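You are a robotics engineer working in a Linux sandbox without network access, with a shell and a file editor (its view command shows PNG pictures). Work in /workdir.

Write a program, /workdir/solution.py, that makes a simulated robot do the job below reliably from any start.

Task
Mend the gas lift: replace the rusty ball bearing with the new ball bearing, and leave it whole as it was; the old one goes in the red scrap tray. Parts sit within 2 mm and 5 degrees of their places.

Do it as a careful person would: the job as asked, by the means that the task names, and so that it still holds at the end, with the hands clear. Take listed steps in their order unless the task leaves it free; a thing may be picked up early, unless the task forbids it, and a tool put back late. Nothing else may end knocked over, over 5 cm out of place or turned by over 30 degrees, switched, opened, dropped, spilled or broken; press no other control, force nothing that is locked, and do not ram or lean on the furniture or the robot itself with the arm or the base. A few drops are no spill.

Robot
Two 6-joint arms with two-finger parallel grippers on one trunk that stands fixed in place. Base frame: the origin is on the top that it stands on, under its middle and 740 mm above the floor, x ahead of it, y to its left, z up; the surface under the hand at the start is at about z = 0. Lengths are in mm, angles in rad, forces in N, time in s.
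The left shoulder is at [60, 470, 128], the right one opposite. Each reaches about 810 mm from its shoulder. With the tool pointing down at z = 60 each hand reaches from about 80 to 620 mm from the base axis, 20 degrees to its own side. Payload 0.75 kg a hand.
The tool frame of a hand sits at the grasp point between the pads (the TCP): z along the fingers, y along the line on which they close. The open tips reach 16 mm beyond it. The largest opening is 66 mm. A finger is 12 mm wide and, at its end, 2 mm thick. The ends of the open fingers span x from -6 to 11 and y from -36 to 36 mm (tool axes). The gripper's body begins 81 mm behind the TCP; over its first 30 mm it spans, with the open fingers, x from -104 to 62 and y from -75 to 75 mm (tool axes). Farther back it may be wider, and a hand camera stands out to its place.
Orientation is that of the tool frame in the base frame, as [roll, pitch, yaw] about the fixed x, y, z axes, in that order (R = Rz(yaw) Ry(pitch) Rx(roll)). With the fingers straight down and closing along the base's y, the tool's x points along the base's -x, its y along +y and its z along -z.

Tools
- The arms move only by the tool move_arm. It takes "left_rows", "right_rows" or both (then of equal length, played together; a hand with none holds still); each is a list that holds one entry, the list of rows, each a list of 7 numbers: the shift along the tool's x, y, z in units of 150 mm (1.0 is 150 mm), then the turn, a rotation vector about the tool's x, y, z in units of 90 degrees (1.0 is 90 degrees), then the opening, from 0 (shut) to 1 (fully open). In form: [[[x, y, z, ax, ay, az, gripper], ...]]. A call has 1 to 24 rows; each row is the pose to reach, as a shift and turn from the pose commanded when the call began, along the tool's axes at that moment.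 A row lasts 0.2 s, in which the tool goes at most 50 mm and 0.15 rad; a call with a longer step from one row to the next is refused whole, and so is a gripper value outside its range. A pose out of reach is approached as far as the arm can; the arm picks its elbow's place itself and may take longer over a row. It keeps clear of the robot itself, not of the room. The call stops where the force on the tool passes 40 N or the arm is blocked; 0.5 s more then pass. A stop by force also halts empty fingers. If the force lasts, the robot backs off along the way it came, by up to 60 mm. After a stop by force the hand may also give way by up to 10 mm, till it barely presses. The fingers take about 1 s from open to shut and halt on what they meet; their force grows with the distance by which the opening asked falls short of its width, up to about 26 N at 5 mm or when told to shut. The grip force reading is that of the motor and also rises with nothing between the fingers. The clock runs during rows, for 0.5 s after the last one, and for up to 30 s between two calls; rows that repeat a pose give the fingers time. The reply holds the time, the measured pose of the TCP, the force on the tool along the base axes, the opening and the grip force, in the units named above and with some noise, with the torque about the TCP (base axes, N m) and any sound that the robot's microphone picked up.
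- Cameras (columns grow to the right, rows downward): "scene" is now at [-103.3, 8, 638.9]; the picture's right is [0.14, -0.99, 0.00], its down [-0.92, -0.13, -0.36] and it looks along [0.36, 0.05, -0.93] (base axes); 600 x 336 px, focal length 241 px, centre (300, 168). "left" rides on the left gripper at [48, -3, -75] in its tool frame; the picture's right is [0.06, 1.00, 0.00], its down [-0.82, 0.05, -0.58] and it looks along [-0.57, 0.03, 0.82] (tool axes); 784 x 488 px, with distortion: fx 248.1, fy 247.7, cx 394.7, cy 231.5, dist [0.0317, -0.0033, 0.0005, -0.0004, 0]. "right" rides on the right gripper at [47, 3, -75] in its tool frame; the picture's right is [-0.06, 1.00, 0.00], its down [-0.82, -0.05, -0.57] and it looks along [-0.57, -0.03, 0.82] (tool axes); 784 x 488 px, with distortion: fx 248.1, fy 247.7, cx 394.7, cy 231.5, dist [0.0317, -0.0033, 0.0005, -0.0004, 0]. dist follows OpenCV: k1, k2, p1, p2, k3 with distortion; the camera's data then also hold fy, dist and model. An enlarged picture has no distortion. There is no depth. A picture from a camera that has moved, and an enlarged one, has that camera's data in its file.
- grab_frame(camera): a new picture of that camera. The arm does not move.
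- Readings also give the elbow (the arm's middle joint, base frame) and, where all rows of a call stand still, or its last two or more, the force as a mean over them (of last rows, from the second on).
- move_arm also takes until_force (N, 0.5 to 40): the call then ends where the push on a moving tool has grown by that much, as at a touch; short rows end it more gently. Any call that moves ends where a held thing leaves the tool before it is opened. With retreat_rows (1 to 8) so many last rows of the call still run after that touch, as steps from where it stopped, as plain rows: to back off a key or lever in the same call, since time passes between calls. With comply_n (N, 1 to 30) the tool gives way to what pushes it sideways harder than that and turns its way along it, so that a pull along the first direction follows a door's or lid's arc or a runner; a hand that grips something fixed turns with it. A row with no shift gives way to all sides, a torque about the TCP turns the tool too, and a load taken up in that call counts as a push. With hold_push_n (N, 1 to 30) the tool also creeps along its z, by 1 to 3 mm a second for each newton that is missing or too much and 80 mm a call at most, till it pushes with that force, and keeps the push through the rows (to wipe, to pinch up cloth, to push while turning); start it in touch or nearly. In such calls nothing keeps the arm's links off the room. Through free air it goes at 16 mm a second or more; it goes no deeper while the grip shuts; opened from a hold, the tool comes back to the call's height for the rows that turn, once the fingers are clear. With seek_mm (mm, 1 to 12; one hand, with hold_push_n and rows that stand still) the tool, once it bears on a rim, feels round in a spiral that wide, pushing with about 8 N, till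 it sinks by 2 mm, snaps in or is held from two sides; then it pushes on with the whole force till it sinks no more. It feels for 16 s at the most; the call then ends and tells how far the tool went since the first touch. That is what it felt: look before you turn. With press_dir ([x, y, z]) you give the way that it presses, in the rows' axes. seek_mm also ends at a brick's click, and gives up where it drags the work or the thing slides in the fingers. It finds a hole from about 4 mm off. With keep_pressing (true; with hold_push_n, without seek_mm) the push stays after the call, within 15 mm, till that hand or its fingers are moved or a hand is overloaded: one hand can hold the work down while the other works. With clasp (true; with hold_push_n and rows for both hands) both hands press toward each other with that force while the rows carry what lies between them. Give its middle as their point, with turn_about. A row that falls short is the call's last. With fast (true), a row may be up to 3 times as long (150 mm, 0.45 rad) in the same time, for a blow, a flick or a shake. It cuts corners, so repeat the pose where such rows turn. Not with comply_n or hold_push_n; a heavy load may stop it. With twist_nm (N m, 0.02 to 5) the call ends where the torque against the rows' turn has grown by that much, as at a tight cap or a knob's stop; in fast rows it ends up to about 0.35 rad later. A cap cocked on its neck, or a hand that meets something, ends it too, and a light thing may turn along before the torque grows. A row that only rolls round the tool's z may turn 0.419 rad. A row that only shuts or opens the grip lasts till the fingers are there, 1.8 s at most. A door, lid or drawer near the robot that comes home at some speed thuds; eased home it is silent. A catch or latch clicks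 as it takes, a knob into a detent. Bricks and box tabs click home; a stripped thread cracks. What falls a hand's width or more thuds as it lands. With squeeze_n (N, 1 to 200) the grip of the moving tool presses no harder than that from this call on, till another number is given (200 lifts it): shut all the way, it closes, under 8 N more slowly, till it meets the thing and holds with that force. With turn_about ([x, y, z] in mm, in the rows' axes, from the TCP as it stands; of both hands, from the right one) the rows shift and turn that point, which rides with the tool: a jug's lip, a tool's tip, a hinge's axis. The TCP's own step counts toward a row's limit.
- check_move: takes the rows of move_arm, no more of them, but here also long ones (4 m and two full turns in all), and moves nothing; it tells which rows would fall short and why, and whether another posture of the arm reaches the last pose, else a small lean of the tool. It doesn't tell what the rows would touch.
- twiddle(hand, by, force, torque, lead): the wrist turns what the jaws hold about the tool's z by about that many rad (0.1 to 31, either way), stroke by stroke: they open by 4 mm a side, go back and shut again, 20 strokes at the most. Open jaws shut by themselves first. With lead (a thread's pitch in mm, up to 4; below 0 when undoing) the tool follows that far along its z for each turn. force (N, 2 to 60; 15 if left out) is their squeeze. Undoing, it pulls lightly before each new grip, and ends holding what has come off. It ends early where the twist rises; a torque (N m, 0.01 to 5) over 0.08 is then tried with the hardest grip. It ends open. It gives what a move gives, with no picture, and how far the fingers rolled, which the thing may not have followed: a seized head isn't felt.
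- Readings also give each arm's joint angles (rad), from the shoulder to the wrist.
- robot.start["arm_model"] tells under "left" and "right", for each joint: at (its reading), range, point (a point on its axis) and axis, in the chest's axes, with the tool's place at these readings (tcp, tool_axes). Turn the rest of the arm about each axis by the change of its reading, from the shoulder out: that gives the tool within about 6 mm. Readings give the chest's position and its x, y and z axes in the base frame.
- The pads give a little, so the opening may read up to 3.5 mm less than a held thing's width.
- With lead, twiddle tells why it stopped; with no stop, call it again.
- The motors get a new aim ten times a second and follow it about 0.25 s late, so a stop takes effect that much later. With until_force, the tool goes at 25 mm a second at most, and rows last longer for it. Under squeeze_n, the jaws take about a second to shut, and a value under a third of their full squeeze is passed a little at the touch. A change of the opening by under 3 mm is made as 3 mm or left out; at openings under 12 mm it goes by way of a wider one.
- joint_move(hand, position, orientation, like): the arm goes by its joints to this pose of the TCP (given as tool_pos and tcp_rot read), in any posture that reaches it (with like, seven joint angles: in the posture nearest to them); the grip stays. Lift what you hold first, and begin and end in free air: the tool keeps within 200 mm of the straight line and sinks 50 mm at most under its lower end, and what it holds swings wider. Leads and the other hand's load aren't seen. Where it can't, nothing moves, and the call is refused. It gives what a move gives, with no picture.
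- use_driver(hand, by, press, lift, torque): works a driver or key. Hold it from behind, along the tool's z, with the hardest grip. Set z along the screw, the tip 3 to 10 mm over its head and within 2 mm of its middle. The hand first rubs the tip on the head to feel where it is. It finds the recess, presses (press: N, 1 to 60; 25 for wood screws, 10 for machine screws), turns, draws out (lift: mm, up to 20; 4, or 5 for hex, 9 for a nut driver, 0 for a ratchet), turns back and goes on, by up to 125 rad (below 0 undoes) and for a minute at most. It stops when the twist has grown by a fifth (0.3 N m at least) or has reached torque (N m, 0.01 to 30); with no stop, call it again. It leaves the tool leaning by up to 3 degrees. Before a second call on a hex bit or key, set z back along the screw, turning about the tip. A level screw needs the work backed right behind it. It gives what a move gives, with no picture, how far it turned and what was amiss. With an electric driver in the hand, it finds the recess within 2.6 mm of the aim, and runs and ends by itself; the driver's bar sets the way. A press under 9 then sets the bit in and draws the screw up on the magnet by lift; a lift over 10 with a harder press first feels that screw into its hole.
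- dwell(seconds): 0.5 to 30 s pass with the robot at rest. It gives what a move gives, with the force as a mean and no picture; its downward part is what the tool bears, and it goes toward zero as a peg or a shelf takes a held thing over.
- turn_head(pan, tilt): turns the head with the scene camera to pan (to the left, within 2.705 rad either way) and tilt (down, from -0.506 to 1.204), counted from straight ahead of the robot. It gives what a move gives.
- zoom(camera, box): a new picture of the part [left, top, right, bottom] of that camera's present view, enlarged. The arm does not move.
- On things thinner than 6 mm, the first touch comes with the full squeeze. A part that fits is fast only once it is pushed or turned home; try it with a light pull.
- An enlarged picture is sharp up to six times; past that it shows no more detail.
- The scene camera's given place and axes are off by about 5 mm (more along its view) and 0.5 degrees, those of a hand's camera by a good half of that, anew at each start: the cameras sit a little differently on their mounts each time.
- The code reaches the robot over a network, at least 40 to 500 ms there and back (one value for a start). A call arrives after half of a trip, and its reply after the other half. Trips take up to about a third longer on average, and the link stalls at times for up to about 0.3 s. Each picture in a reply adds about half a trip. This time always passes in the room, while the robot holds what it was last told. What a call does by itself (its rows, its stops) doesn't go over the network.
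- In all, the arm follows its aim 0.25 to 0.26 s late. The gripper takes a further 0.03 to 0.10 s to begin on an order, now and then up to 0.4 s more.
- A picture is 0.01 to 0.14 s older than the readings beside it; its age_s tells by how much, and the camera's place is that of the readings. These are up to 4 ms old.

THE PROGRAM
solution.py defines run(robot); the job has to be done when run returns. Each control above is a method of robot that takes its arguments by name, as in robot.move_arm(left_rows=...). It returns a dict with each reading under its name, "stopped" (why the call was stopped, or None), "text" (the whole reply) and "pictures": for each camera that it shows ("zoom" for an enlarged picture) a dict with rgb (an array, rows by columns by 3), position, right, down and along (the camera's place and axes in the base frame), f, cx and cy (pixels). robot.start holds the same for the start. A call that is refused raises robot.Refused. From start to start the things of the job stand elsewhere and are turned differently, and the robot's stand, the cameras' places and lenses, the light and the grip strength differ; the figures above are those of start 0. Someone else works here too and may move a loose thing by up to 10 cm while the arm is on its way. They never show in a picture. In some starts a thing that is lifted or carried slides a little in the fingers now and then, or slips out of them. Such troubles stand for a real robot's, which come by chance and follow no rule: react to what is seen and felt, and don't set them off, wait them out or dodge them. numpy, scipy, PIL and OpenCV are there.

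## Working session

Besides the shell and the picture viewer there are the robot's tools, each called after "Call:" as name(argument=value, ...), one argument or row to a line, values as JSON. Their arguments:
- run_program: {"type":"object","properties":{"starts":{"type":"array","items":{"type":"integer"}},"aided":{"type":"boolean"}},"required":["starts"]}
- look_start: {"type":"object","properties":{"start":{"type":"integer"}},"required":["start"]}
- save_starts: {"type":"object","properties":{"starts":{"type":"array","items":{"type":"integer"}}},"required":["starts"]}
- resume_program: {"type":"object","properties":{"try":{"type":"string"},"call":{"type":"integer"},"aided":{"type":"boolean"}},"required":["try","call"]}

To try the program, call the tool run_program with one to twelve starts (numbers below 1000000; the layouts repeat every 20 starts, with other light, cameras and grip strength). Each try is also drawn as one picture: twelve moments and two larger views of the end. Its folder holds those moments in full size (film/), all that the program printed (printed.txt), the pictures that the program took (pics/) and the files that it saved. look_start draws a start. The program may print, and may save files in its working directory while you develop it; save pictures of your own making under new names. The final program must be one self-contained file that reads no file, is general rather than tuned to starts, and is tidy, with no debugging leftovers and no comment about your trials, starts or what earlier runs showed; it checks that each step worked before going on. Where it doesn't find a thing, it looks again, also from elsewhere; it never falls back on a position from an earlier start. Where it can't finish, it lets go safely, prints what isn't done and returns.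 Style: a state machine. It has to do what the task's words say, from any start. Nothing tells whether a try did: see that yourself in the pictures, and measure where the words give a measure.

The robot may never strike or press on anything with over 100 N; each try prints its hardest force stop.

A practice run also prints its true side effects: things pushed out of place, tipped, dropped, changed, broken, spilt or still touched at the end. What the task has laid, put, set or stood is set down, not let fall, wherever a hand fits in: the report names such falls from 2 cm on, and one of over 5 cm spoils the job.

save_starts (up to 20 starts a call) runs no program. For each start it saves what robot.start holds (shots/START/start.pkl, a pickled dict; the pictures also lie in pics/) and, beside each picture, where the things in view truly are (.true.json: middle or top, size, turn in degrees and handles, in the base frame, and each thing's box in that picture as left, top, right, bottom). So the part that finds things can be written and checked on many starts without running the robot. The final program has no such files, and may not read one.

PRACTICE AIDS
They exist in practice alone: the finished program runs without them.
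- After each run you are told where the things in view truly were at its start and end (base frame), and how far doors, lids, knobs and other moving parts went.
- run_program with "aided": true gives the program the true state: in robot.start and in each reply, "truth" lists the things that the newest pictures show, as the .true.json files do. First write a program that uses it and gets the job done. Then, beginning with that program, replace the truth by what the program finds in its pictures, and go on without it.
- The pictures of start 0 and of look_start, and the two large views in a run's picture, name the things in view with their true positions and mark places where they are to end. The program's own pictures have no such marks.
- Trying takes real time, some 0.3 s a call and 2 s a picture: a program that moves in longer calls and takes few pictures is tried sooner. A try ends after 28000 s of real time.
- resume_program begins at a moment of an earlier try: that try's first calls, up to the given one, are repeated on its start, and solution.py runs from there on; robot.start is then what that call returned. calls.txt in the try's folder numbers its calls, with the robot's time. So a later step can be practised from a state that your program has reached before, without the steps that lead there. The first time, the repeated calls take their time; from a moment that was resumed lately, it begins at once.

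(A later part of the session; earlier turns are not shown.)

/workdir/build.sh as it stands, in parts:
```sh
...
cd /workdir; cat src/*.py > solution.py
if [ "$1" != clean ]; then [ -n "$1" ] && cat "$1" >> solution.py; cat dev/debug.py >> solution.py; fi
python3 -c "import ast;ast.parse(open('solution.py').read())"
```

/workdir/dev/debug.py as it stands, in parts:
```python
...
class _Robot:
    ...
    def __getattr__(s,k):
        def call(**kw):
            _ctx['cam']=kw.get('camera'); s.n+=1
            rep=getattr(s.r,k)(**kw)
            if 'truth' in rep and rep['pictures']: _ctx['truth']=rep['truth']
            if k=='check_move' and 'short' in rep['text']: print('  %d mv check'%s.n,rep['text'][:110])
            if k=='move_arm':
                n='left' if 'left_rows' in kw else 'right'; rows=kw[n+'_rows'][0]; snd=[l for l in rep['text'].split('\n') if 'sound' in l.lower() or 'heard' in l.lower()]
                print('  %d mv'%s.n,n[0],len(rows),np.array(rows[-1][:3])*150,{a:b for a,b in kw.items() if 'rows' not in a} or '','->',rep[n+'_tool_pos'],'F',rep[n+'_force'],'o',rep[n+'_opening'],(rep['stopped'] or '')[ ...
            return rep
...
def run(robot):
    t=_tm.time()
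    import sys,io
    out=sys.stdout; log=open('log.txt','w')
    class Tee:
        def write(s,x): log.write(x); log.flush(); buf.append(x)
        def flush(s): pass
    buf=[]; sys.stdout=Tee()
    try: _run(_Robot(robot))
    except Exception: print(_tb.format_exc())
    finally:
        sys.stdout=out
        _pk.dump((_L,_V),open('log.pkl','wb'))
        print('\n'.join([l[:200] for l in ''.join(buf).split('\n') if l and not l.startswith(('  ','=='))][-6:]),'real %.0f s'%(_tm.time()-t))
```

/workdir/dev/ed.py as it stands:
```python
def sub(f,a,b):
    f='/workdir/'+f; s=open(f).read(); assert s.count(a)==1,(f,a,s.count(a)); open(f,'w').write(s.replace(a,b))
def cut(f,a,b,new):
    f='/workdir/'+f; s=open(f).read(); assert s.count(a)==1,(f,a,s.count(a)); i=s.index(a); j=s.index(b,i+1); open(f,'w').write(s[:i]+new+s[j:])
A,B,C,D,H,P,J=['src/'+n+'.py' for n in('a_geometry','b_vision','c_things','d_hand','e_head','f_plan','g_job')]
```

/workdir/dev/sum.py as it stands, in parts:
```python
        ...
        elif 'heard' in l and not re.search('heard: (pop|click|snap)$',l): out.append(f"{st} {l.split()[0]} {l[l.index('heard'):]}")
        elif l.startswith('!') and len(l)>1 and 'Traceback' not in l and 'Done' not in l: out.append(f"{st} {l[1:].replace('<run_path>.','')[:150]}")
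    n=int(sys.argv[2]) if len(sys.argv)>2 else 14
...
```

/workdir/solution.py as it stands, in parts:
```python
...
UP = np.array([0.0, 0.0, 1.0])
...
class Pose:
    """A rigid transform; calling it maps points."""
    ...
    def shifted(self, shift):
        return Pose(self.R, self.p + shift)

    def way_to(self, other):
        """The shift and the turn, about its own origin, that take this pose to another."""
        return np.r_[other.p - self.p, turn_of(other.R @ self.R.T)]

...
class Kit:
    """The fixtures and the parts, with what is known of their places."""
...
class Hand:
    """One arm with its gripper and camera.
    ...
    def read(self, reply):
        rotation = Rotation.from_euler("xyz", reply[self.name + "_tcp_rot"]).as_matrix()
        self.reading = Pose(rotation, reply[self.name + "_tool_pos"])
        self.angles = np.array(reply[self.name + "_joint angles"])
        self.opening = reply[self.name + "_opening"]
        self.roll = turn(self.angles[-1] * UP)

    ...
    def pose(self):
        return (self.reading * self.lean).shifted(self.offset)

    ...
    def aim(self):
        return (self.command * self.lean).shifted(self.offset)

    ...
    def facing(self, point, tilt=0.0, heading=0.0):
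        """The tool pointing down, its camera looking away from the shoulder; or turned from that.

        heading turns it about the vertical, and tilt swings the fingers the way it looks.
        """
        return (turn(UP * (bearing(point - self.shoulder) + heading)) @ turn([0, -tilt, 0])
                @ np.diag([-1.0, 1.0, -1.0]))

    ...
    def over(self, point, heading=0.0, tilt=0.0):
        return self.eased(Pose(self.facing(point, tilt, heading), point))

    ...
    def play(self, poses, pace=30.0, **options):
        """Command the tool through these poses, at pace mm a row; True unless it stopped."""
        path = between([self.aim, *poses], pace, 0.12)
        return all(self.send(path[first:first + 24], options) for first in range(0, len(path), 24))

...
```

```bash
cd /workdir && cat > dev/t.py <<'E'
from ed import *
sub('dev/debug.py',"            _ctx['cam']=kw.get('camera'); s.n+=1\n","            _ctx['cam']=kw.get('camera'); s.n+=1\n            if _tm.time()-_ctx['t0']>_ctx.get('limit',780): raise TimeoutError('dev limit')\n")
sub('dev/debug.py',"    t=_tm.time()\n    import","    t=_ctx['t0']=_tm.time()\n    import")
E
cd dev; python3 t.py; cd ..; du -sh runs; python3 dev/sum.py 018 9 | cut -c1-170
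```

```text
2.3G	runs
## 018_start0 give_up/rusty@1440 11
  set_down/rusty@193 gap 4.4 [0.61 0.98]
  grasp/rusty@814 Trouble in GRASP: the right hand met something
  next/rusty@822 PLAN left tilt 45 heading -30 from [153.13 125.59 21. ] lean 0 to [339.9 390.1 9. ] lean 0 None cpu 3.0
  set_down/rusty@1420 gap -5.4 [-1.86 2.43]
  inspect/rusty@1429 Trouble in INSPECT: the left arm fell short
  search/rusty@1434 Trouble in SEARCH: the left arm fell short
  search/rusty@1437 Trouble in SEARCH: the rusty bearing is nowhere to be seen
  search/rusty@1439 Trouble in SEARCH: the left arm fell short
  give_up/rusty@1440 Not done: not in place on the gas lift: new bearing, bright washer, column, brass washer, retaining cap.
## 018_start6 give_up/rusty@33585 25
  set_down/retain@32 #16 P:retaining [19] 0.87 moved [-0.06 -0.03 2.51] [-0.01 -0.1 -0. ]
  lift/rusty@2166 Trouble in LIFT: the right hand met something
  lift/rusty@2833 Trouble in LIFT: the right hand met something
  lift/rusty@4181 Trouble in LIFT: the right hand met something
  lift/rusty@5509 Trouble in LIFT: the right hand met something
  lift/rusty@6178 Trouble in LIFT: the right hand met something
  lift/rusty@6850 Trouble in LIFT: the right hand met something
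  lift/rusty@8178 Trouble in LIFT: the right hand met something
  lift/rusty@8852 Trouble in LIFT: the right hand met something
## 018_start9 give_up/rusty@855 10
  set_down/rusty@185 gap 6.2 [2.91 3.46]
  next/rusty@198 PLAN left tilt 50 heading -15 from [296.84 79.53 21. ] lean 0 to [ 40.1 150.1 9. ] lean 0 None cpu 3.8
  lift/rusty@840 #60 P:rusty [61] 0.56 moved [ 1.9 1.2 -2.19] [ 1.55 1.8 -1.8 ]
  set_down/rusty@844 Trouble in SET_DOWN: the rusty bearing slipped out of the fingers
  search/rusty@849 Trouble in SEARCH: the left arm fell short
  search/rusty@852 Trouble in SEARCH: the rusty bearing is nowhere to be seen
  search/rusty@854 Trouble in SEARCH: the left arm fell short
  give_up/rusty@855 Not done: not in place on the gas lift: new bearing, bright washer, column, brass washer, retaining cap.
  give_up/rusty@855 Not done: the rusty bearing is not in the scrap tray.
## 018_start10 give_up/rusty@17250 26
  next/retain@46 PLAN right tilt 5 heading 30 from [ 118.6 -216.2 146. ] lean 0 to [169.45 69.84 17. ] lean 0 board cpu 0.0
  lift/column@88 #33 P:column [36] 0.60 moved [ 1.39 0.37 -1.73] [-0.07 0.93 0.01]
  lift/column@88 #37 P:column [39] 0.55 moved [ 1.83 -0.13 -1.22] [-0.34 -0.46 0.01]
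  set_down/column@116 gap -17.3 [19.81 15.47]
  inspect/column@128 #40 P:column [41] 0.49 moved [14.42 7.66 4.69] [ 0. -0. 0.]
  next/column@132 PLAN right tilt 10 heading 60 from [ 118.6 -216.2 137. ] lean 0 to [229.27 76.69 17. ] lean 0 board cpu 0.0
  set_down/bright@158 Trouble in SET_DOWN: the right hand met something
  lift/bright@165 Trouble in LIFT: the right hand met something
  set_down/rusty@214 Trouble in SET_DOWN: the right hand met something
## 018_start15 give_up/rusty@17488 26
  lift/column@94 #36 P:column [39] 0.63 moved [ 2.59 0.03 -2.48] [-0.33 -0.15 0. ]
  set_down/bright@161 Trouble in SET_DOWN: the right hand met something
  grasp/rusty@1764 Trouble in GRASP: the right hand met something
  lift/rusty@2814 Trouble in LIFT: the right hand met something
  grasp/rusty@3933 Trouble in GRASP: the right hand met something
  lift/rusty@4449 Trouble in LIFT: the right hand met something
  lift/rusty@6110 Trouble in LIFT: the right hand met something
  grasp/rusty@8745 miss [-1.5 -1.77 -3.22] 8
  grasp/rusty@11282 Trouble in GRASP: the right hand met something
## 018_start17 give_up/rusty@7164 27
  lift/column@82 #33 P:column [36] 0.62 moved [ 2.78 0.27 -3.31] [ 0.18 -0.23 -0. ]
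  set_down/column@112 gap -7.0 [19.98 1.05]
  set_down/rusty@973 Trouble in SET_DOWN: the right hand met something
  grasp/rusty@1754 Trouble in GRASP: the right hand met something
  grasp/rusty@1998 Trouble in GRASP: the right hand met something
  grasp/rusty@2242 Trouble in GRASP: the right hand met something
  grasp/rusty@2488 Trouble in GRASP: the right hand met something
  grasp/rusty@2991 Trouble in GRASP: the right hand met something
  grasp/rusty@3222 miss [-3.71 0.79 0.9 ] 8
```

```bash
cd /workdir && grep -n -m3 -A2 'mv check' runs/018_start6/log.txt | cut -c1-220; grep -h 'mv check' runs/018_start*/log.txt | sed 's/^ *[0-9]* mv check//; s/[0-9]\+/N/g' | sort | uniq -c | sort -rn | head -8; echo; awk '/^== next rusty/{c++} c==1' runs/018_start6/log.txt | grep -v 'mv check' | head -50 | sed 's/  */ /g' | cut -c1-190
```

```text
277:  190 mv check left hand would fall short: row 1, 2, 3 (row 1: the arm would meet the other arm; short by 130.0 mm and 0.297 
278:  191 mv check left hand would fall short: row 1, 2, 3 (row 1: the arm would meet the other arm; short by 147.0 mm and 0.401 
279:  192 mv check left hand would fall short: row 1, 2, 3 (row 1: the arm would meet the other arm; short by 109.0 mm and 0.192 
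280-  193 mv check left hand would fall short: row 1, 2, 3 (row 1: the arm would meet the other arm; short by 127.0 mm and 0.297 
281-  194 mv check left hand would fall short: row 1, 2, 3 (row 1: the arm would meet the other arm; short by 132.0 mm and 0.314 
  63711  left hand would fall short: row N, N, N (row N: the arm would meet the other arm; short by N.N mm and N.N 
   8526  left hand would fall short: row N, N, N (row N: the arm would meet the other arm; short by N.N mm and N.N r
    447  left hand would fall short: row N, N, N (row N: the arm would meet the other arm; short by N.N mm and N.N ra
      8  left hand would fall short: row N, N, N (row N: the arm would meet the other arm; short by N.N mm and N.N rad;
      8  left hand would fall short: row N, N, N (row N: the arm would meet the other arm; short by N.N mm and N.N rad
      6  left hand would fall short: row N, N (row N: the arm would meet the other arm; short by N.N mm and N.N rad; 
      4  left hand would fall short: row N, N (row N: the arm would meet the other arm; short by N.N mm and N.N rad;
      2  right hand would fall short: row N (row N: the arm would meet the robot's body; short by N.N mm and N.N rad; 

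== next rusty call 189
 PLAN right tilt -0 heading 0 from [225.21 2.4 21. ] lean 0 to [225.43 6.22 21. ] lean 0 board cpu 3.9
== approach rusty call 815
 816 mv r 2 [-0.24 -1.48 -0.2 ] -> [240.0, 1.9, 84.0] F [-0.9, -2.0, -0.3] o 39.1 
 fit#57 board [60] share 1.00 moved [-0.07 -0.13 0.07] [ 0.06 0.01 -0.01] at [235.06 -58.18 0.07]
 fit#58 P:rusty [61] share 0.87 moved [ 0.01 -0.02 0.24] [ 0. -0. 0.] at [225.22 2.38 21.24] lean 0 n 1 col [ 0.42 -0.27]
== grasp rusty call 818
 819 mv r 4 [ 2.19 4.34 35.47] -> [236.1, 3.2, 54.4] F [0.4, 0.3, 2.0] o 39.1 
 820 mv r 2 [-0.65 -1.34 2.3 ] -> [237.1, 0.7, 49.3] F [-2.7, -4.6, 0.9] o 39.1 
 821 mv r 2 [-3.9 0.78 -4.93] -> [238.7, 4.4, 50.7] F [0.7, 0.2, 1.2] o 39.1 
 822 mv r 2 [ 4.72 -0.31 5.58] -> [237.5, 2.4, 49.8] F [-0.2, 1.1, 1.9] o 39.1 
 miss [ 0.03 -0.09 -0.74] 8
 fit#59 P:rusty [62] share 0.84 moved [-0.21 0.57 -0.03] [ 0. -0. 0.] at [225.02 2.95 20.97] lean 0 n 1 col [ 0.4 -0.23]
 824 mv r 2 [-2.53 0.64 11.92] -> [236.5, 4.5, 39.8] F [0.9, 0.7, 2.1] o 39.1 
 825 mv r 2 [ 1.04 -1.28 3.14] -> [237.2, 2.1, 33.9] F [-1.6, -5.1, 0.4] o 39.1 
 826 mv r 2 [-1.1 0.54 -8.38] -> [237.0, 2.8, 33.6] F [0.9, 3.5, -0.7] o 39.1 
 827 mv r 2 [-0.31 0.48 -1.22] -> [236.8, 2.3, 33.7] F [0.0, 2.8, -2.0] o 39.1 
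 828 mv r 2 [ 0.34 0.04 -0.99] -> [236.4, 0.8, 33.9] F [0.5, 0.1, -1.9] o 39.1 
 829 mv r 2 [-2.14 -0.19 -0.5 ] -> [237.3, 3.5, 33.7] F [1.6, 5.0, -2.1] o 39.1 
 830 mv r 2 [ 1.86 0.2 -0.4 ] -> [236.7, 3.1, 33.8] F [1.6, 5.0, -2.7] o 39.1 
 831 mv r 2 [-0.7 -1.47 -0.72] -> [237.2, 2.7, 33.9] F [1.2, 4.6, -1.8] o 39.1 
 miss [0.12 0.18 1.93] 8
 miss [ 0.12 0.18 -1.07] 2
 832 mv r 1 [0. 0. 0.] -> [237.4, 1.9, 34.3] F [-0.5, 0.7, -0.1] o 23.2 
== lift rusty call 832
 fit#60 P:rusty [63] share 0.84 moved [-0.55 -0.12 -0.04] [ 0.46 -0.56 0. ] at [ 1.98 -0.12 8.66] lean 179 n 1 col [ 0.38 -0.23]
 834 mv r 2 [ 0.34 -0.53 -9.72] -> [237.5, 1.2, 42.5] F [0.7, 5.7, -2.2] o 23.2 
 miss [ 0.73 -0.14 2. ] 2
 835 mv r 2 [ -2.86 0.05 -13.37] -> [238.1, 2.1, 54.5] F [0.1, 0.8, -3.3] o 23.2 
 miss [ 0.13 -1.04 -0. ] 2
== carry rusty call 835
 836 mv r 2 [ 0.47 -0.91 -11.54] -> [238.8, 2.2, 79.4] F [-3.0, -6.1, -1.1] o 23.2 
== set_down rusty call 836
 fit#61 P:rusty [64] share 0.78 moved [-0.15 0.05 -0.36] [0.13 2.75 0.02] at [ 1.83 -0.07 8.29] lean 178 n 1 col [ 0.38 -0.23]
 fit#62 board [65] share 1.00 moved [ 0. 0.1 -0.2] [0.05 0.02 0.03] at [235.13 -57.95 -0.2 ]
 840 mv r 4 [-0.06 4.12 31.29] -> [235.2, 4.8, 39.3] F [2.3, 8.3, -1.3] o 23.2 
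 841 mv r 2 [ -3.71 -0.45 -10.04] -> [237.2, 5.6, 46.7] F [2.3, 4.7, -2.7] o 23.2 
 miss [-0.11 -1.24 -2.83] 8
 842 mv r 1 [3.52 0.04 7.15] -> [237.8, 4.7, 46.6] F [2.0, 5.6, -0.8] o 23.2 
 843 mv r 7 [ 3.44 -1.14 24.33] {'until_force': 6} -> [236.5, 1.7, 34.9] F [-2.5, -4.9, -0.9] o 23.2 (right hand): the force on the tool changed by as muc
 gap 1.0 [-0.51 -2.7 ]
 844 mv r 1 [0. 0. 0.] -> [236.6, 2.5, 34.8] F [-0.3, -1.4, 0.3] o 37.5 
 845 mv r 4 [ -4.74 2.19 -43.27] -> [236.8, 2.8, 67.8] F [0.5, 0.7, -2.6] o 37.5 
 miss [-0.2 -0.3 1. ] 1
== inspect rusty call 845
 846 mv r 2 [ 2.28 -4.67 -5.89] -> [239.0, 1.1, 86.2] F [-2.2, -6.7, -0.4] o 66.0 
 fit#63 board [67] share 1.00 moved [0.07 0.13 0.08] [-0.08 0.04 -0.01] at [235.2 -57.92 0.08]
 fit#64 P:rusty [68] share 0.86 moved [ 0.38 -3.3 0.09] [ 0. -0. 0.] at [225.8 2.92 21.09] lean 0 n 1 col [ 0.42 -0.26]
```

```bash
cd /workdir && f(){ grep -v 'mv check' runs/$1/log.txt | grep -m1 -B$3 -A$4 "$2" | sed 's/  */ /g; s/<run_path>.//' | cut -c1-170; echo; }; f 018_start10 'gap -17.3' 14 6; f 018_start15 'Trouble in SET_DOWN' 8 0; f 018_start10 'Trouble in SET_DOWN' 8 0; f 018_start6 'Trouble in LIFT' 5 0;  f 018_start17 'Trouble in GRASP' 6 0; f 018_start0 'Trouble in INSPECT' 12 6
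```

```text
 fit#39 P:column [40] share 0.70 moved [-0.32 -0.06 0.23] [-0.08 0.66 0. ] at [ 2.96 0.02 -8.3 ] lean 176 n 1 col [-0.02 0.01]
 118 mv r 4 [ 2.67 -0.88 34.6 ] -> [231.3, -325.1, 116.9] F [-1.2, 1.5, 0.3] o 49.5 
 miss [1.27 0.32 1.29] 8
 119 mv r 1 [ 0.21 0.73 -0.79] -> [231.3, -325.6, 116.5] F [-1.0, 0.2, -2.2] o 49.5 
 120 mv r 12 [ 2.15 0.11 44.73] {'until_force': 6} -> [232.7, -324.4, 98.2] F [0.9, 1.7, -0.9] o 49.2 (right hand): the force on the tool changed by as muc
 gap 0.0 [0.17 0.22]
 121 mv r 1 [-0.13 0.59 9.75] -> [235.8, -322.0, 97.8] F [-1.6, -2.8, 18.2] o 49.5 
 122 mv r 7 [ 2.66 0.94 25.91] {'until_force': 9} -> [235.8, -323.1, 92.2] F [1.7, 0.6, -2.1] o 48.5 (right hand): the force on the tool changed by as muc
 gap -6.1 [4.09 2.21]
 123 mv r 1 [ 0.1 -0.88 8.79] -> [238.9, -320.1, 92.5] F [-3.7, -2.3, 14.2] o 48.5 
 124 mv r 6 [ 5.64 1.34 19.68] {'until_force': 12} -> [241.8, -318.6, 90.3] F [-0.2, 0.3, -2.2] o 47.9 (right hand): the force on the tool changed by as muc
 gap -8.1 [11.51 7.95]
 125 mv r 1 [-3.91 -0.79 9.7 ] -> [248.1, -312.9, 89.7] F [-2.6, -2.0, 15.2] o 48.2 
 126 mv r 6 [13.45 1.75 16.88] {'until_force': 12} -> [249.2, -312.1, 81.3] F [0.5, 0.9, -2.6] o 47.9 (right hand): the force on the tool changed by as muc
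 gap -17.3 [19.81 15.47]
 127 mv r 1 [0. 0. 0.] -> [249.3, -311.7, 81.8] F [1.4, 0.1, -1.0] o 60.1 
 128 mv r 5 [ -5.38 -1.63 -48.88] -> [244.7, -316.2, 126.6] F [-1.4, 0.2, -3.7] o 60.1 
 miss [4.6 4.5 4.2] 1
== inspect column call 128
 129 mv r 2 [ 4.13 2.4 -34.75] -> [236.4, -322.1, 162.7] F [-0.8, -3.6, -1.9] o 66.0 
 fit#40 P:column [41] share 0.49 moved [14.42 7.66 4.69] [ 0. -0. 0.] at [ 234.52 -322.44 110.19] lean 0 n 1 col [0.04 0.02]

 miss [ 1.11 -0.48 0.72] 2
== carry bright call 160
 161 mv r 16 [-267.15 121.64 155.03] -> [296.8, 64.5, 75.1] F [-4.1, -10.5, -2.3] o 25.3 
== set_down bright call 161
 fit#47 P:bright [47] share 0.83 moved [-0.09 -0.01 0.28] [-0.12 -0.15 0.02] at [ 3.89 -0.04 9.28] lean 171 n 1 col [0.01 0.01]
 fit#48 board [48] share 1.00 moved [-0.44 0.2 -0.41] [0.02 0. 0.01] at [231.5 62.07 -0.41]
 165 mv r 4 [12.89 3.49 39.51] -> [291.2, 66.0, 39.1] F [0.0, 1.0, 1.8] o 25.3 
 166 mv r 2 [ 3.85 0.92 -5.85] -> [287.5, 60.4, 30.2] F [5.2, 11.2, -1.0] o 25.3 
Trouble in SET_DOWN: the right hand met something

== carry bright call 157
 158 mv r 16 [ -93.19 -307.06 120.49] -> [258.6, 90.2, 90.5] F [-2.8, -7.6, -1.4] o 25.7 
== set_down bright call 158
 fit#49 P:bright [47] share 0.77 moved [ 0.28 -0. -0.33] [-0.28 0.29 0.05] at [ 2.23 -0.01 9.32] lean 170 n 1 col [0. 0.]
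 fit#50 board [48] share 1.00 moved [-0.32 0.4 -0.16] [-0.09 -0.06 0.13] at [183.97 75.7 -0.16]
 162 mv r 5 [21.21 13.49 48.15] -> [248.3, 85.6, 42.6] F [1.2, 1.5, 2.4] o 25.7 
 163 mv r 2 [6.27 3.7 1.33] -> [241.7, 79.9, 32.8] F [2.7, 5.5, 0.1] o 25.7 
 164 mv r 2 [-2.46 -1.27 -5.87] -> [239.9, 79.1, 31.9] F [0.7, 0.9, -1.1] o 25.7 
Trouble in SET_DOWN: the right hand met something

 miss [-0.23 -0.13 -0.58] 2
 2166 mv r 1 [0. 0. 0.] -> [237.9, 5.4, 32.8] F [-0.6, -1.2, 2.6] o 23.2 
== lift rusty call 2166
 fit#76 P:rusty [81] share 0.80 moved [-0.04 -0.15 -0.08] [ 0.49 -0.63 0.01] at [ 3.37 -0.15 7.1 ] lean 179 n 1 col [ 0.37 -0.23]
 2168 mv r 2 [ -0.08 0.13 -16.91] -> [236.3, 2.0, 34.0] F [1.3, 4.8, -2.3] o 23.2 
Trouble in LIFT: the right hand met something

 1752 mv r 2 [-4.76 1.21 -0. ] -> [266.5, -17.6, 82.5] F [-2.8, -7.3, -1.7] o 39.0 
 fit#102 board [110] share 1.00 moved [ 0.05 -0.03 -0.19] [ 0.01 -0.02 0.06] at [239.21 -89.76 -0.19]
 fit#103 P:rusty [111] share 0.84 moved [ 0.02 -0.04 0.18] [ 0. -0. 0.] at [242.68 -23.31 21.18] lean 0 n 1 col [ 0.41 -0.27]
== grasp rusty call 1754
 1755 mv r 4 [18.46 10.27 41.75] -> [251.6, -21.2, 44.3] F [-0.4, 1.3, 2.7] o 39.0 
 1756 mv r 2 [ 5.42 -1.75 -6.17] -> [248.9, -28.9, 38.1] F [3.7, 7.7, -0.5] o 39.0 
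Trouble in GRASP: the right hand met something

 1425 mv l 11 [28.02 -4.89 33.09] {'until_force': 6} -> [331.0, 397.5, 16.4] F [0.7, -1.3, -1.3] o 23.8 (left hand): the force on the tool changed by as much
 gap -5.0 [-2.62 0.52]
 1426 mv l 1 [4.42 1.67 1.54] -> [330.6, 397.9, 16.3] F [0.4, -1.2, 5.2] o 23.8 
 1427 mv l 5 [ 9.46 -2.82 17.35] {'until_force': 9} -> [331.6, 399.3, 16.0] F [1.6, -0.5, -0.8] o 23.8 (left hand): the force on the tool changed by as much
 gap -5.4 [-1.86 2.43]
 1428 mv l 1 [0. 0. 0.] -> [331.9, 400.7, 16.5] F [1.0, 0.7, 1.7] o 36.4 
 1429 mv l 4 [-16.54 6.25 -25.05] -> [328.0, 400.4, 45.6] F [3.5, -3.4, -1.9] o 36.8 
 miss [3.9 0.3 4.9] 1
== inspect rusty call 1429
 1430 mv l 12 [-95.74 14.63 -95.33] -> [322.1, 397.8, 175.6] F [-3.0, 0.2, -2.9] o 65.8 
 fit#68 P:rusty [70] share 0.82 moved [11.14 5.66 3.9 ] [ 0. -0. 0.] at [351.04 395.76 12.9 ] lean 0 n 1 col [ 0.43 -0.28]
 1432 mv l 4 [ -8.31 9.51 -13.47] -> [304.2, 403.0, 219.7] F [-1.1, -0.4, -2.5] o 65.8 
Trouble in INSPECT: the left arm fell short
== recover rusty call 1432
 1433 mv l 1 [0. 0. 0.] -> [303.8, 403.2, 220.2] F [0.0, -0.4, -2.9] o 65.8 
 1434 mv l 4 [-18.15 3.42 -27.43] -> [304.8, 403.7, 255.3] F [-1.6, 2.4, -3.5] o 65.8 
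 miss [-1. -0.5 -5.1] 1
== next rusty call 1434
== search rusty call 1434
```

```bash
cd /workdir && grep -v 'mv check' runs/018_start9/log.txt | awk '/^== next rusty call 198/{c=1} c' | sed 's/  */ /g; s/<run_path>.//' | cut -c1-150 | head -48; ls runs/018_start9; sed -n '826,828p' runs/018_start9/calls.txt | cut -c1-400
```

```text
== next rusty call 198
 PLAN left tilt 50 heading -15 from [296.84 79.53 21. ] lean 0 to [ 40.1 150.1 9. ] lean 0 None cpu 3.8
 828 mv r 24 [ 442.42 -192.47 -298.87] -> [311.0, -460.1, 275.8] F [-1.3, -0.3, -2.2] o 66.0 
 829 mv r 2 [ 2.93 -23.02 -8.38] -> [310.8, -483.6, 286.8] F [-4.1, 0.8, -3.8] o 66.0 
== approach rusty call 829
 830 mv l 21 [ 2.25 -386.63 240.6 ] -> [298.3, 88.2, 80.0] F [-2.0, 4.0, 1.8] o 39.0 
 fit#56 board* [58] share 0.91 moved [ 4.07 -10.64 5.74] [-1.98 2.79 2.37] at [252.65 67.23 5.74]
 fit#57 P:rusty [59] share 0.84 moved [ 0.26 -0.46 0.13] [-0. -0. 0.] at [297.11 79.07 21.13] lean 0 n 1 col [ 0.43 -0.27]
== grasp rusty call 832
 833 mv l 4 [12.19 6.59 28.32] -> [304.9, 74.2, 53.2] F [-3.0, 2.9, 1.6] o 39.0 
 834 mv l 2 [ 6.12 -4.38 -1.4 ] -> [304.0, 75.8, 51.8] F [1.8, -1.3, 1.0] o 39.0 
 835 mv l 2 [-1.53 -1.2 -0.87] -> [303.8, 77.3, 47.3] F [3.9, -3.4, -1.8] o 39.0 
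 miss [-0.88 -0.43 1.61] 8
 fit#58 P:rusty [60] share 0.85 moved [ 1.76 -0.92 0.8 ] [-0. -0. 0.] at [298.87 78.15 21.8 ] lean 0 n 1 col [ 0.4 -0.22]
 837 mv l 2 [10.43 3.96 11.51] -> [307.1, 76.6, 39.0] F [-0.7, 0.9, 2.1] o 39.0 
 838 mv l 2 [ 1.04 -1.87 1.15] -> [305.3, 75.6, 36.7] F [-1.7, 2.5, 0.7] o 39.0 
 miss [-0.62 0.35 -0.19] 8
 839 mv l 2 [3.01 0.44 1.47] -> [304.7, 75.6, 34.4] F [-0.8, 1.0, 3.0] o 39.0 
 miss [-0.02 0.35 -0.89] 2
 840 mv l 1 [0. 0. 0.] -> [304.2, 75.9, 33.5] F [-0.8, 2.6, 2.0] o 23.7 
== lift rusty call 840
 fit#59 P:rusty [61] share 0.58 moved [ 0.09 0.05 -0.12] [-0.08 -1.71 0.1 ] at [3.95 0.05 8.79] lean 132 n 1 col [ 0.39 -0.18]
 fit#60 P:rusty [61] share 0.56 moved [ 1.9 1.2 -2.19] [ 1.55 1.8 -1.8 ] at [5.76 1.2 6.71] lean 129 n 7 col [ 0.36 -0.13]
 842 mv l 2 [-13.02 -1.49 -10.13] -> [304.2, 76.0, 42.2] F [1.6, -2.3, -3.2] o 23.7 
 miss [-0.98 0.29 1.68] 2
 843 mv l 2 [-9.28 0.22 -7.55] -> [302.5, 76.3, 52.8] F [0.8, -1.5, -3.0] o 23.7 
 miss [ 0.72 -0.01 1.08] 2
== carry rusty call 843
 844 mv l 13 [ 96.01 -224.03 -103.69] -> [52.8, 147.7, 61.5] F [0.1, -3.8, -2.2] o 23.7 
== set_down rusty call 844
 fit#61 P:rusty [62] share 0.67 moved [-0.62 -0.09 1.1 ] [ 0.07 -0.31 -0.07] at [ 3.32 -0.04 9.88] lean 133 n 1 col [ 0.24 -0.15]
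 846 mv l 3 [19.84 -2.64 14.9 ] -> [48.7, 149.4, 41.5] F [0.1, -0.9, 3.0] o 0.0 (left hand): the held thing left the tool; the comman
Trouble in SET_DOWN: the rusty bearing slipped out of the fingers
== recover rusty call 846
 848 mv l 1 [-0. 0. 0.] -> [48.7, 149.4, 41.3] F [0.7, -0.4, 1.2] o 39.0 
 849 mv l 9 [-89.8 -11.22 -77.23] -> [46.7, 148.5, 153.2] F [1.6, -0.2, -3.7] o 39.0 
 miss [ 2. 0.9 -0.23] 1
== next rusty call 849
== search rusty call 849
 850 mv l 20 [ 70.19 271.16 -338.26] -> [98.6, 217.3, 188.1] F [-1.3, -0.5, -1.4] o 66.0 
Trouble in SEARCH: the left arm fell short
== recover rusty call 850
 851 mv l 1 [0. 0. 0.] -> [98.7, 217.4, 188.7] F [-1.9, -0.8, -1.3] o 66.0 
 852 mv l 4 [-25.24 -6.27 -30.44] -> [99.3, 217.1, 227.4] F [-2.4, -0.3, -1.0] o 66.0 
 miss [-0.6 0.3 -8.7] 1
== next rusty call 852
== search rusty call 852
Trouble in SEARCH: the rusty bearing is nowhere to be seen
calls.txt
film
film.png
log.pkl
log.txt
pics
printed.txt
solution.py
826 211.5 s check_move
827 211.6 s check_move
828 217.1 s move_arm
```

```bash
cd /workdir && grep -n -A32 'def send' dev/src_v1/d_hand.py | head -60
```

```text
151:    def send(self, path, options):
152-        steps = [self.lean * self.aim.inverse() * pose * self.lean.inverse() for pose in path]
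153-        rows = [np.r_[step.p / 150, turn_of(step.R) / (np.pi / 2), self.grip / FULL_OPENING].tolist()
154-                for step in steps]
155-        before = self.angles
156-        reply = self.robot.move_arm(**{self.name + "_rows": [rows]}, **options)
157-        self.read(reply)
158-        jacobian = self.jacobian()
159-        if reply["stopped"]:
160-            self.aim = self.pose
161-            if "line" in reply["stopped"]:
162-                nearest = min(path, key=lambda pose: norm(pose.p - self.pose.p))
163-                self.aim = Pose(nearest.R, [*nearest.p[:2], self.pose.p[2] + 2])
164-        else:
165-            self.aim = path[-1]
166-            lag = np.linalg.lstsq(jacobian, self.pose.way_to(self.aim), rcond=1e-6)[0]
167-            turned = (self.angles - before)[np.any(self.model["axis"], 1)]
168-            slid = self.sag + 0.7 * (lag - STICTION * np.sign(turned) - self.sag)
169-            self.sag = np.clip(np.where(abs(turned) > SCATTER, slid, self.sag),
170-                               lag - STICTION - SCATTER, lag + STICTION + SCATTER)
171-        if self.held and self.opening < 2 * self.held.radius - 6:
172-            raise Dropped(f"the {self.held.name} slipped out of the fingers")
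173-        return not reply["stopped"]
174-
175-    def set_opening(self, opening):
176-        self.grip = min(opening, FULL_OPENING)
177-        for _ in range(3):
178-            before = self.opening
179-            self.play([self.aim])
180-            if abs(self.opening - self.grip) < 2 or (self.grip == 0 and self.opening < before - 2):
181-                return
182-
183-    def travel(self, goal, obstacles):
```

```bash
cd /workdir && cat src/*.py > solution.py && cat >> solution.py <<'E'

np.set_printoptions(precision=2,suppress=True,linewidth=200)
def run(robot):
    h=Hand(robot,'left',Kit())
    def show(t): print(t,'cmd',h.command.p,'lag',h.reading.way_to(h.command)[:3],np.degrees(h.reading.way_to(h.command)[3:]),'q',h.angles)
    def sync(pose):
        r=robot.joint_move(hand='left',position=pose.p.tolist(),orientation=Rotation.from_matrix(pose.R).as_euler('xyz').tolist(),like=robot.start['left_joint angles'])
        h.read(r); h.command=pose; return r
    for P in ([330,450,0],[480,470,0]):
        P=np.array(P,float); up=h.over(P+70*UP)
        h.play([up]); show('over')
        h.play([h.over(P+40*UP)]); show('low')
        for k in range(2):
            h.play([h.aim.shifted(-(40 if k==0 else 15)*UP)],pace=4,until_force=6+3*k); show('stop'); print('   ',[l for l in h.heard.split('\n') if 'stop' in l or 'force' in l][:2])
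        h.play([up]); show('up')
        h.play([h.over(P+40*UP)]); show('low')
        h.play([up]); show('up')
        r=sync(up.shifted(5*UP)); show('sync %.1f'%r['t'])
        h.play([h.over(P+40*UP)]); show('low')
        h.play([up]); show('up')
    P=np.array([330,400,60.])
    h.play([Pose(h.facing(P,0.85,-0.5),P)]); show('tilted'); print(h.heard[:300])
    h.play([h.over(P+100*UP)]); show('back'); print(h.heard[:400])
    h.play([h.aim]); show('again')
    r=sync(h.over(P+150*UP)); show('sync %.1f'%r['t']); print(r['text'][:200])
E
```

```text
(no output)
```

Call:
run_program(
  starts=[9],
)

```text
start 9: the program ran to its end; ended at 30 s after 24 calls; force stops 0; side effects: none; picture: runs/019_start9/film.png
truly, at the start (base frame, mm): gas lift stand middle [180.0, -162.0, 79.0], turned -118.0 degrees; new ball bearing middle [206.0, 124.0, 27.0], turned -91.0 degrees; lift column middle [180.0, -162.0, 88.0], turned -118.0 degrees; brass end washer middle [180.0, -162.0, 143.0], turned -118.0 degrees; retaining cap middle [180.0, -162.0, 156.0], turned -118.0 degrees; scrap tray top [247.0, 266.0, 4.0], turned -84.0 degrees; red scrap tray middle [247.0, 266.0, 18.0], turned -84.0 degrees; gas lift leaflet middle [471.0, 32.0, 133.0], turned -89.0 degrees
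truly, at the end (base frame, mm): gas lift stand middle [180.0, -162.0, 79.0], turned -118.0 degrees; new ball bearing middle [206.0, 124.0, 27.0], turned -91.0 degrees; lift column middle [180.0, -162.0, 88.0], turned -118.0 degrees; brass end washer middle [180.0, -162.0, 143.0], turned -118.0 degrees; retaining cap middle [180.0, -162.0, 156.0], turned -118.0 degrees; scrap tray top [247.0, 266.0, 4.0], turned -84.0 degrees; red scrap tray middle [247.0, 266.0, 18.0], turned -84.0 degrees; bearing board middle [254.0, 72.0, 14.0], turned -91.0 degrees; gas lift leaflet middle [471.0, 32.0, 133.0], turned -89.0 degrees
4 -0.  ]
low cmd [480. 470.  40.] lag [1.3 2.3 1.8] [ 0.03 -0.92  0.48] q [ 0.01  0.36  0.    1.73  0.    1.06 -0.  ]
stop cmd [480.  470.   18.4] lag [1.5 1.7 2. ] [ 0.03 -0.8   0.36] q [ 0.    0.4   0.    1.76  0.    1.   -0.  ]
    ['left_force: [-1.1, 0.5, 1.6]', 'left_grasp_force: 0.0']
stop cmd [480.  470.   18.6] lag [1.7 1.5 2. ] [-0.1  -0.92  0.48] q [ 0.01  0.4   0.    1.76 -0.    1.   -0.  ]
    ['left_force: [-3.1, 0.8, 0.1]', 'left_grasp_force: 0.0']
up cmd [480. 470.  70.] lag [ 4.2  1.3 10.5] [-0.21 -1.89  0.48] q [ 0.01  0.33  0.    1.7  -0.    1.15 -0.  ]
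low cmd [480. 470.  40.] lag [-1.   1.6 -3.8] [-0.21 -0.29  0.48] q [ 0.01  0.35  0.    1.72 -0.    1.07 -0.  ]
up cmd [480. 470.  70.] lag [ 4.5  1.5 10.7] [-0.21 -1.89  0.48] q [ 0.01  0.33  0.    1.7  -0.    1.15 -0.  ]
sync 21.1 cmd [480. 470.  75.] lag [ 5.   1.4 14.9] [-0.21 -2.12  0.43] q [ 0.01  0.33  0.    1.7  -0.    1.15 -0.  ]
low cmd [480. 470.  40.] lag [1.1 1.6 3.6] [-0.09 -0.57  0.36] q [ 0.01  0.36  0.    1.74 -0.    1.05 -0.  ]
up cmd [480. 470.  70.] lag [ 6.5  1.6 16.6] [-0.21 -2.29  0.37] q [ 0.01  0.34  0.    1.71 -0.    1.13 -0.  ]
tilted cmd [330. 400.  60.] lag [1.8 0.4 3.8] [-0.25 -0.86  0.37] q [-0.2  -0.23  0.    2.75  1.49  0.66 -2.23]
t: 25.5
left_tool_pos: [328.2, 399.6, 56.2]
left_tcp_rot: [-3.131, 0.836, 2.389]
left_force: [3.6, -0.7, -0.8]
left_moment: [0.05, 0.03, 0.05]
left_opening: 66.0
left_grasp_force: 0.1
left_joint angles: [-0.197, -0.23, 0.0, 2.749, 1.492, 0.656, -2.231]
left_elbow: [50.1, 467.9, 433.9]
right_tool_pos
back cmd [330. 400. 160.] lag [ 4.4 -2.3  6.5] [-0.03 -0.94  0.14] q [ 0.25 -0.23  0.    2.08  0.    1.32 -0.01]
t: 27.9
left_tool_pos: [325.6, 402.3, 153.5]
left_tcp_rot: [-3.138, -0.016, 2.885]
left_force: [-3.7, 2.3, -2.8]
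left_moment: [-0.03, 0.01, -0.09]
left_opening: 66.0
left_grasp_force: 0.1
left_joint angles: [0.246, -0.234, 0.0, 2.077, 0.003, 1.316, -0.012]
left_elbow: [49.2, 473.0, 433.9]
right_tool_pos: [309.9, -281.4, 314.7]
right_tcp_rot: [-3.132, -0.016, -3.14]
right_force: [0.2, 0.4, 0.7]
rig
again cmd [330. 400. 160.] lag [ 4.3 -2.5  5.6] [-0.17 -1.02  0.14] q [ 0.25 -0.23  0.    2.07  0.    1.32 -0.01]
sync 29.6 cmd [330. 400. 210.] lag [ 1.5 -2.1 10.3] [-0.36 -1.74  0.14] q [ 0.25 -0.24  0.    1.93  0.    1.49 -0.01]
t: 29.6
left_tool_pos: [328.5, 402.1, 199.7]
left_tcp_rot: [-3.14, -0.031, 2.885]
left_force: [0.6, 0.4, -1.4]
left_moment: [-0.07, -0.06, -0.05]
left_opening: 66.0
left_grasp_force: 0.0
left_joint an
```

```bash
cd /workdir && head -17 runs/019_start9/printed.txt | grep -v force | cut -c1-150
```

```text
over cmd [330. 450.  70.] lag [-1.  -1.5 -4.3] [-0.05  0.58 -0.56] q [ 0.07 -0.14  0.    2.28 -0.    1.    0.01]
low cmd [330. 450.  40.] lag [-2.3 -1.4 -5.3] [ 0.02  0.57 -0.56] q [ 0.07 -0.08  0.    2.32 -0.    0.89  0.01]
stop cmd [330.  450.   18.7] lag [-3.3 -0.9  2. ] [-0.01  0.4  -0.39] q [0.07 0.   0.   2.35 0.   0.78 0.  ]
stop cmd [330.  450.   18.8] lag [-2.  -0.7  2. ] [0.1  0.05 0.01] q [ 0.07  0.    0.    2.35  0.    0.79 -0.01]
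up cmd [330. 450.  70.] lag [ 2.7 -1.2  7.3] [ 0.03 -0.81  0.01] q [ 0.07 -0.12  0.    2.29  0.    0.98 -0.01]
low cmd [330. 450.  40.] lag [-2.7 -0.9 -2. ] [0.13 0.51 0.02] q [ 0.07 -0.07  0.    2.32  0.    0.88 -0.01]
up cmd [330. 450.  70.] lag [ 2.3 -1.3  7.5] [ 0.03 -0.81  0.07] q [ 0.07 -0.12  0.    2.29  0.    0.98 -0.01]
sync 10.2 cmd [330. 450.  75.] lag [ 5.5 -1.8  8.7] [-0.32 -1.58  0.02] q [ 0.07 -0.13  0.    2.29 -0.    1.01 -0.  ]
low cmd [330. 450.  40.] lag [ 1.7 -0.8  0.9] [-0.06 -0.28 -0.04] q [ 0.07 -0.07  0.    2.33  0.    0.88 -0.  ]
up cmd [330. 450.  70.] lag [ 6.5 -1.1  9.5] [-0.1  -1.6  -0.04] q [ 0.07 -0.12  0.    2.3   0.    0.99 -0.  ]
over cmd [480. 470.  70.] lag [6.5 2.6 7.2] [-0.03 -1.43  0.48] q [ 0.01  0.31  0.    1.71  0.    1.14 -0.  ]
low cmd [480. 470.  40.] lag [1.3 2.3 1.8] [ 0.03 -0.92  0.48] q [ 0.01  0.36  0.    1.73  0.    1.06 -0.  ]
stop cmd [480.  470.   18.4] lag [1.5 1.7 2. ] [ 0.03 -0.8   0.36] q [ 0.    0.4   0.    1.76  0.    1.   -0.  ]
stop cmd [480.  470.   18.6] lag [1.7 1.5 2. ] [-0.1  -0.92  0.48] q [ 0.01  0.4   0.    1.76 -0.    1.   -0.  ]
```

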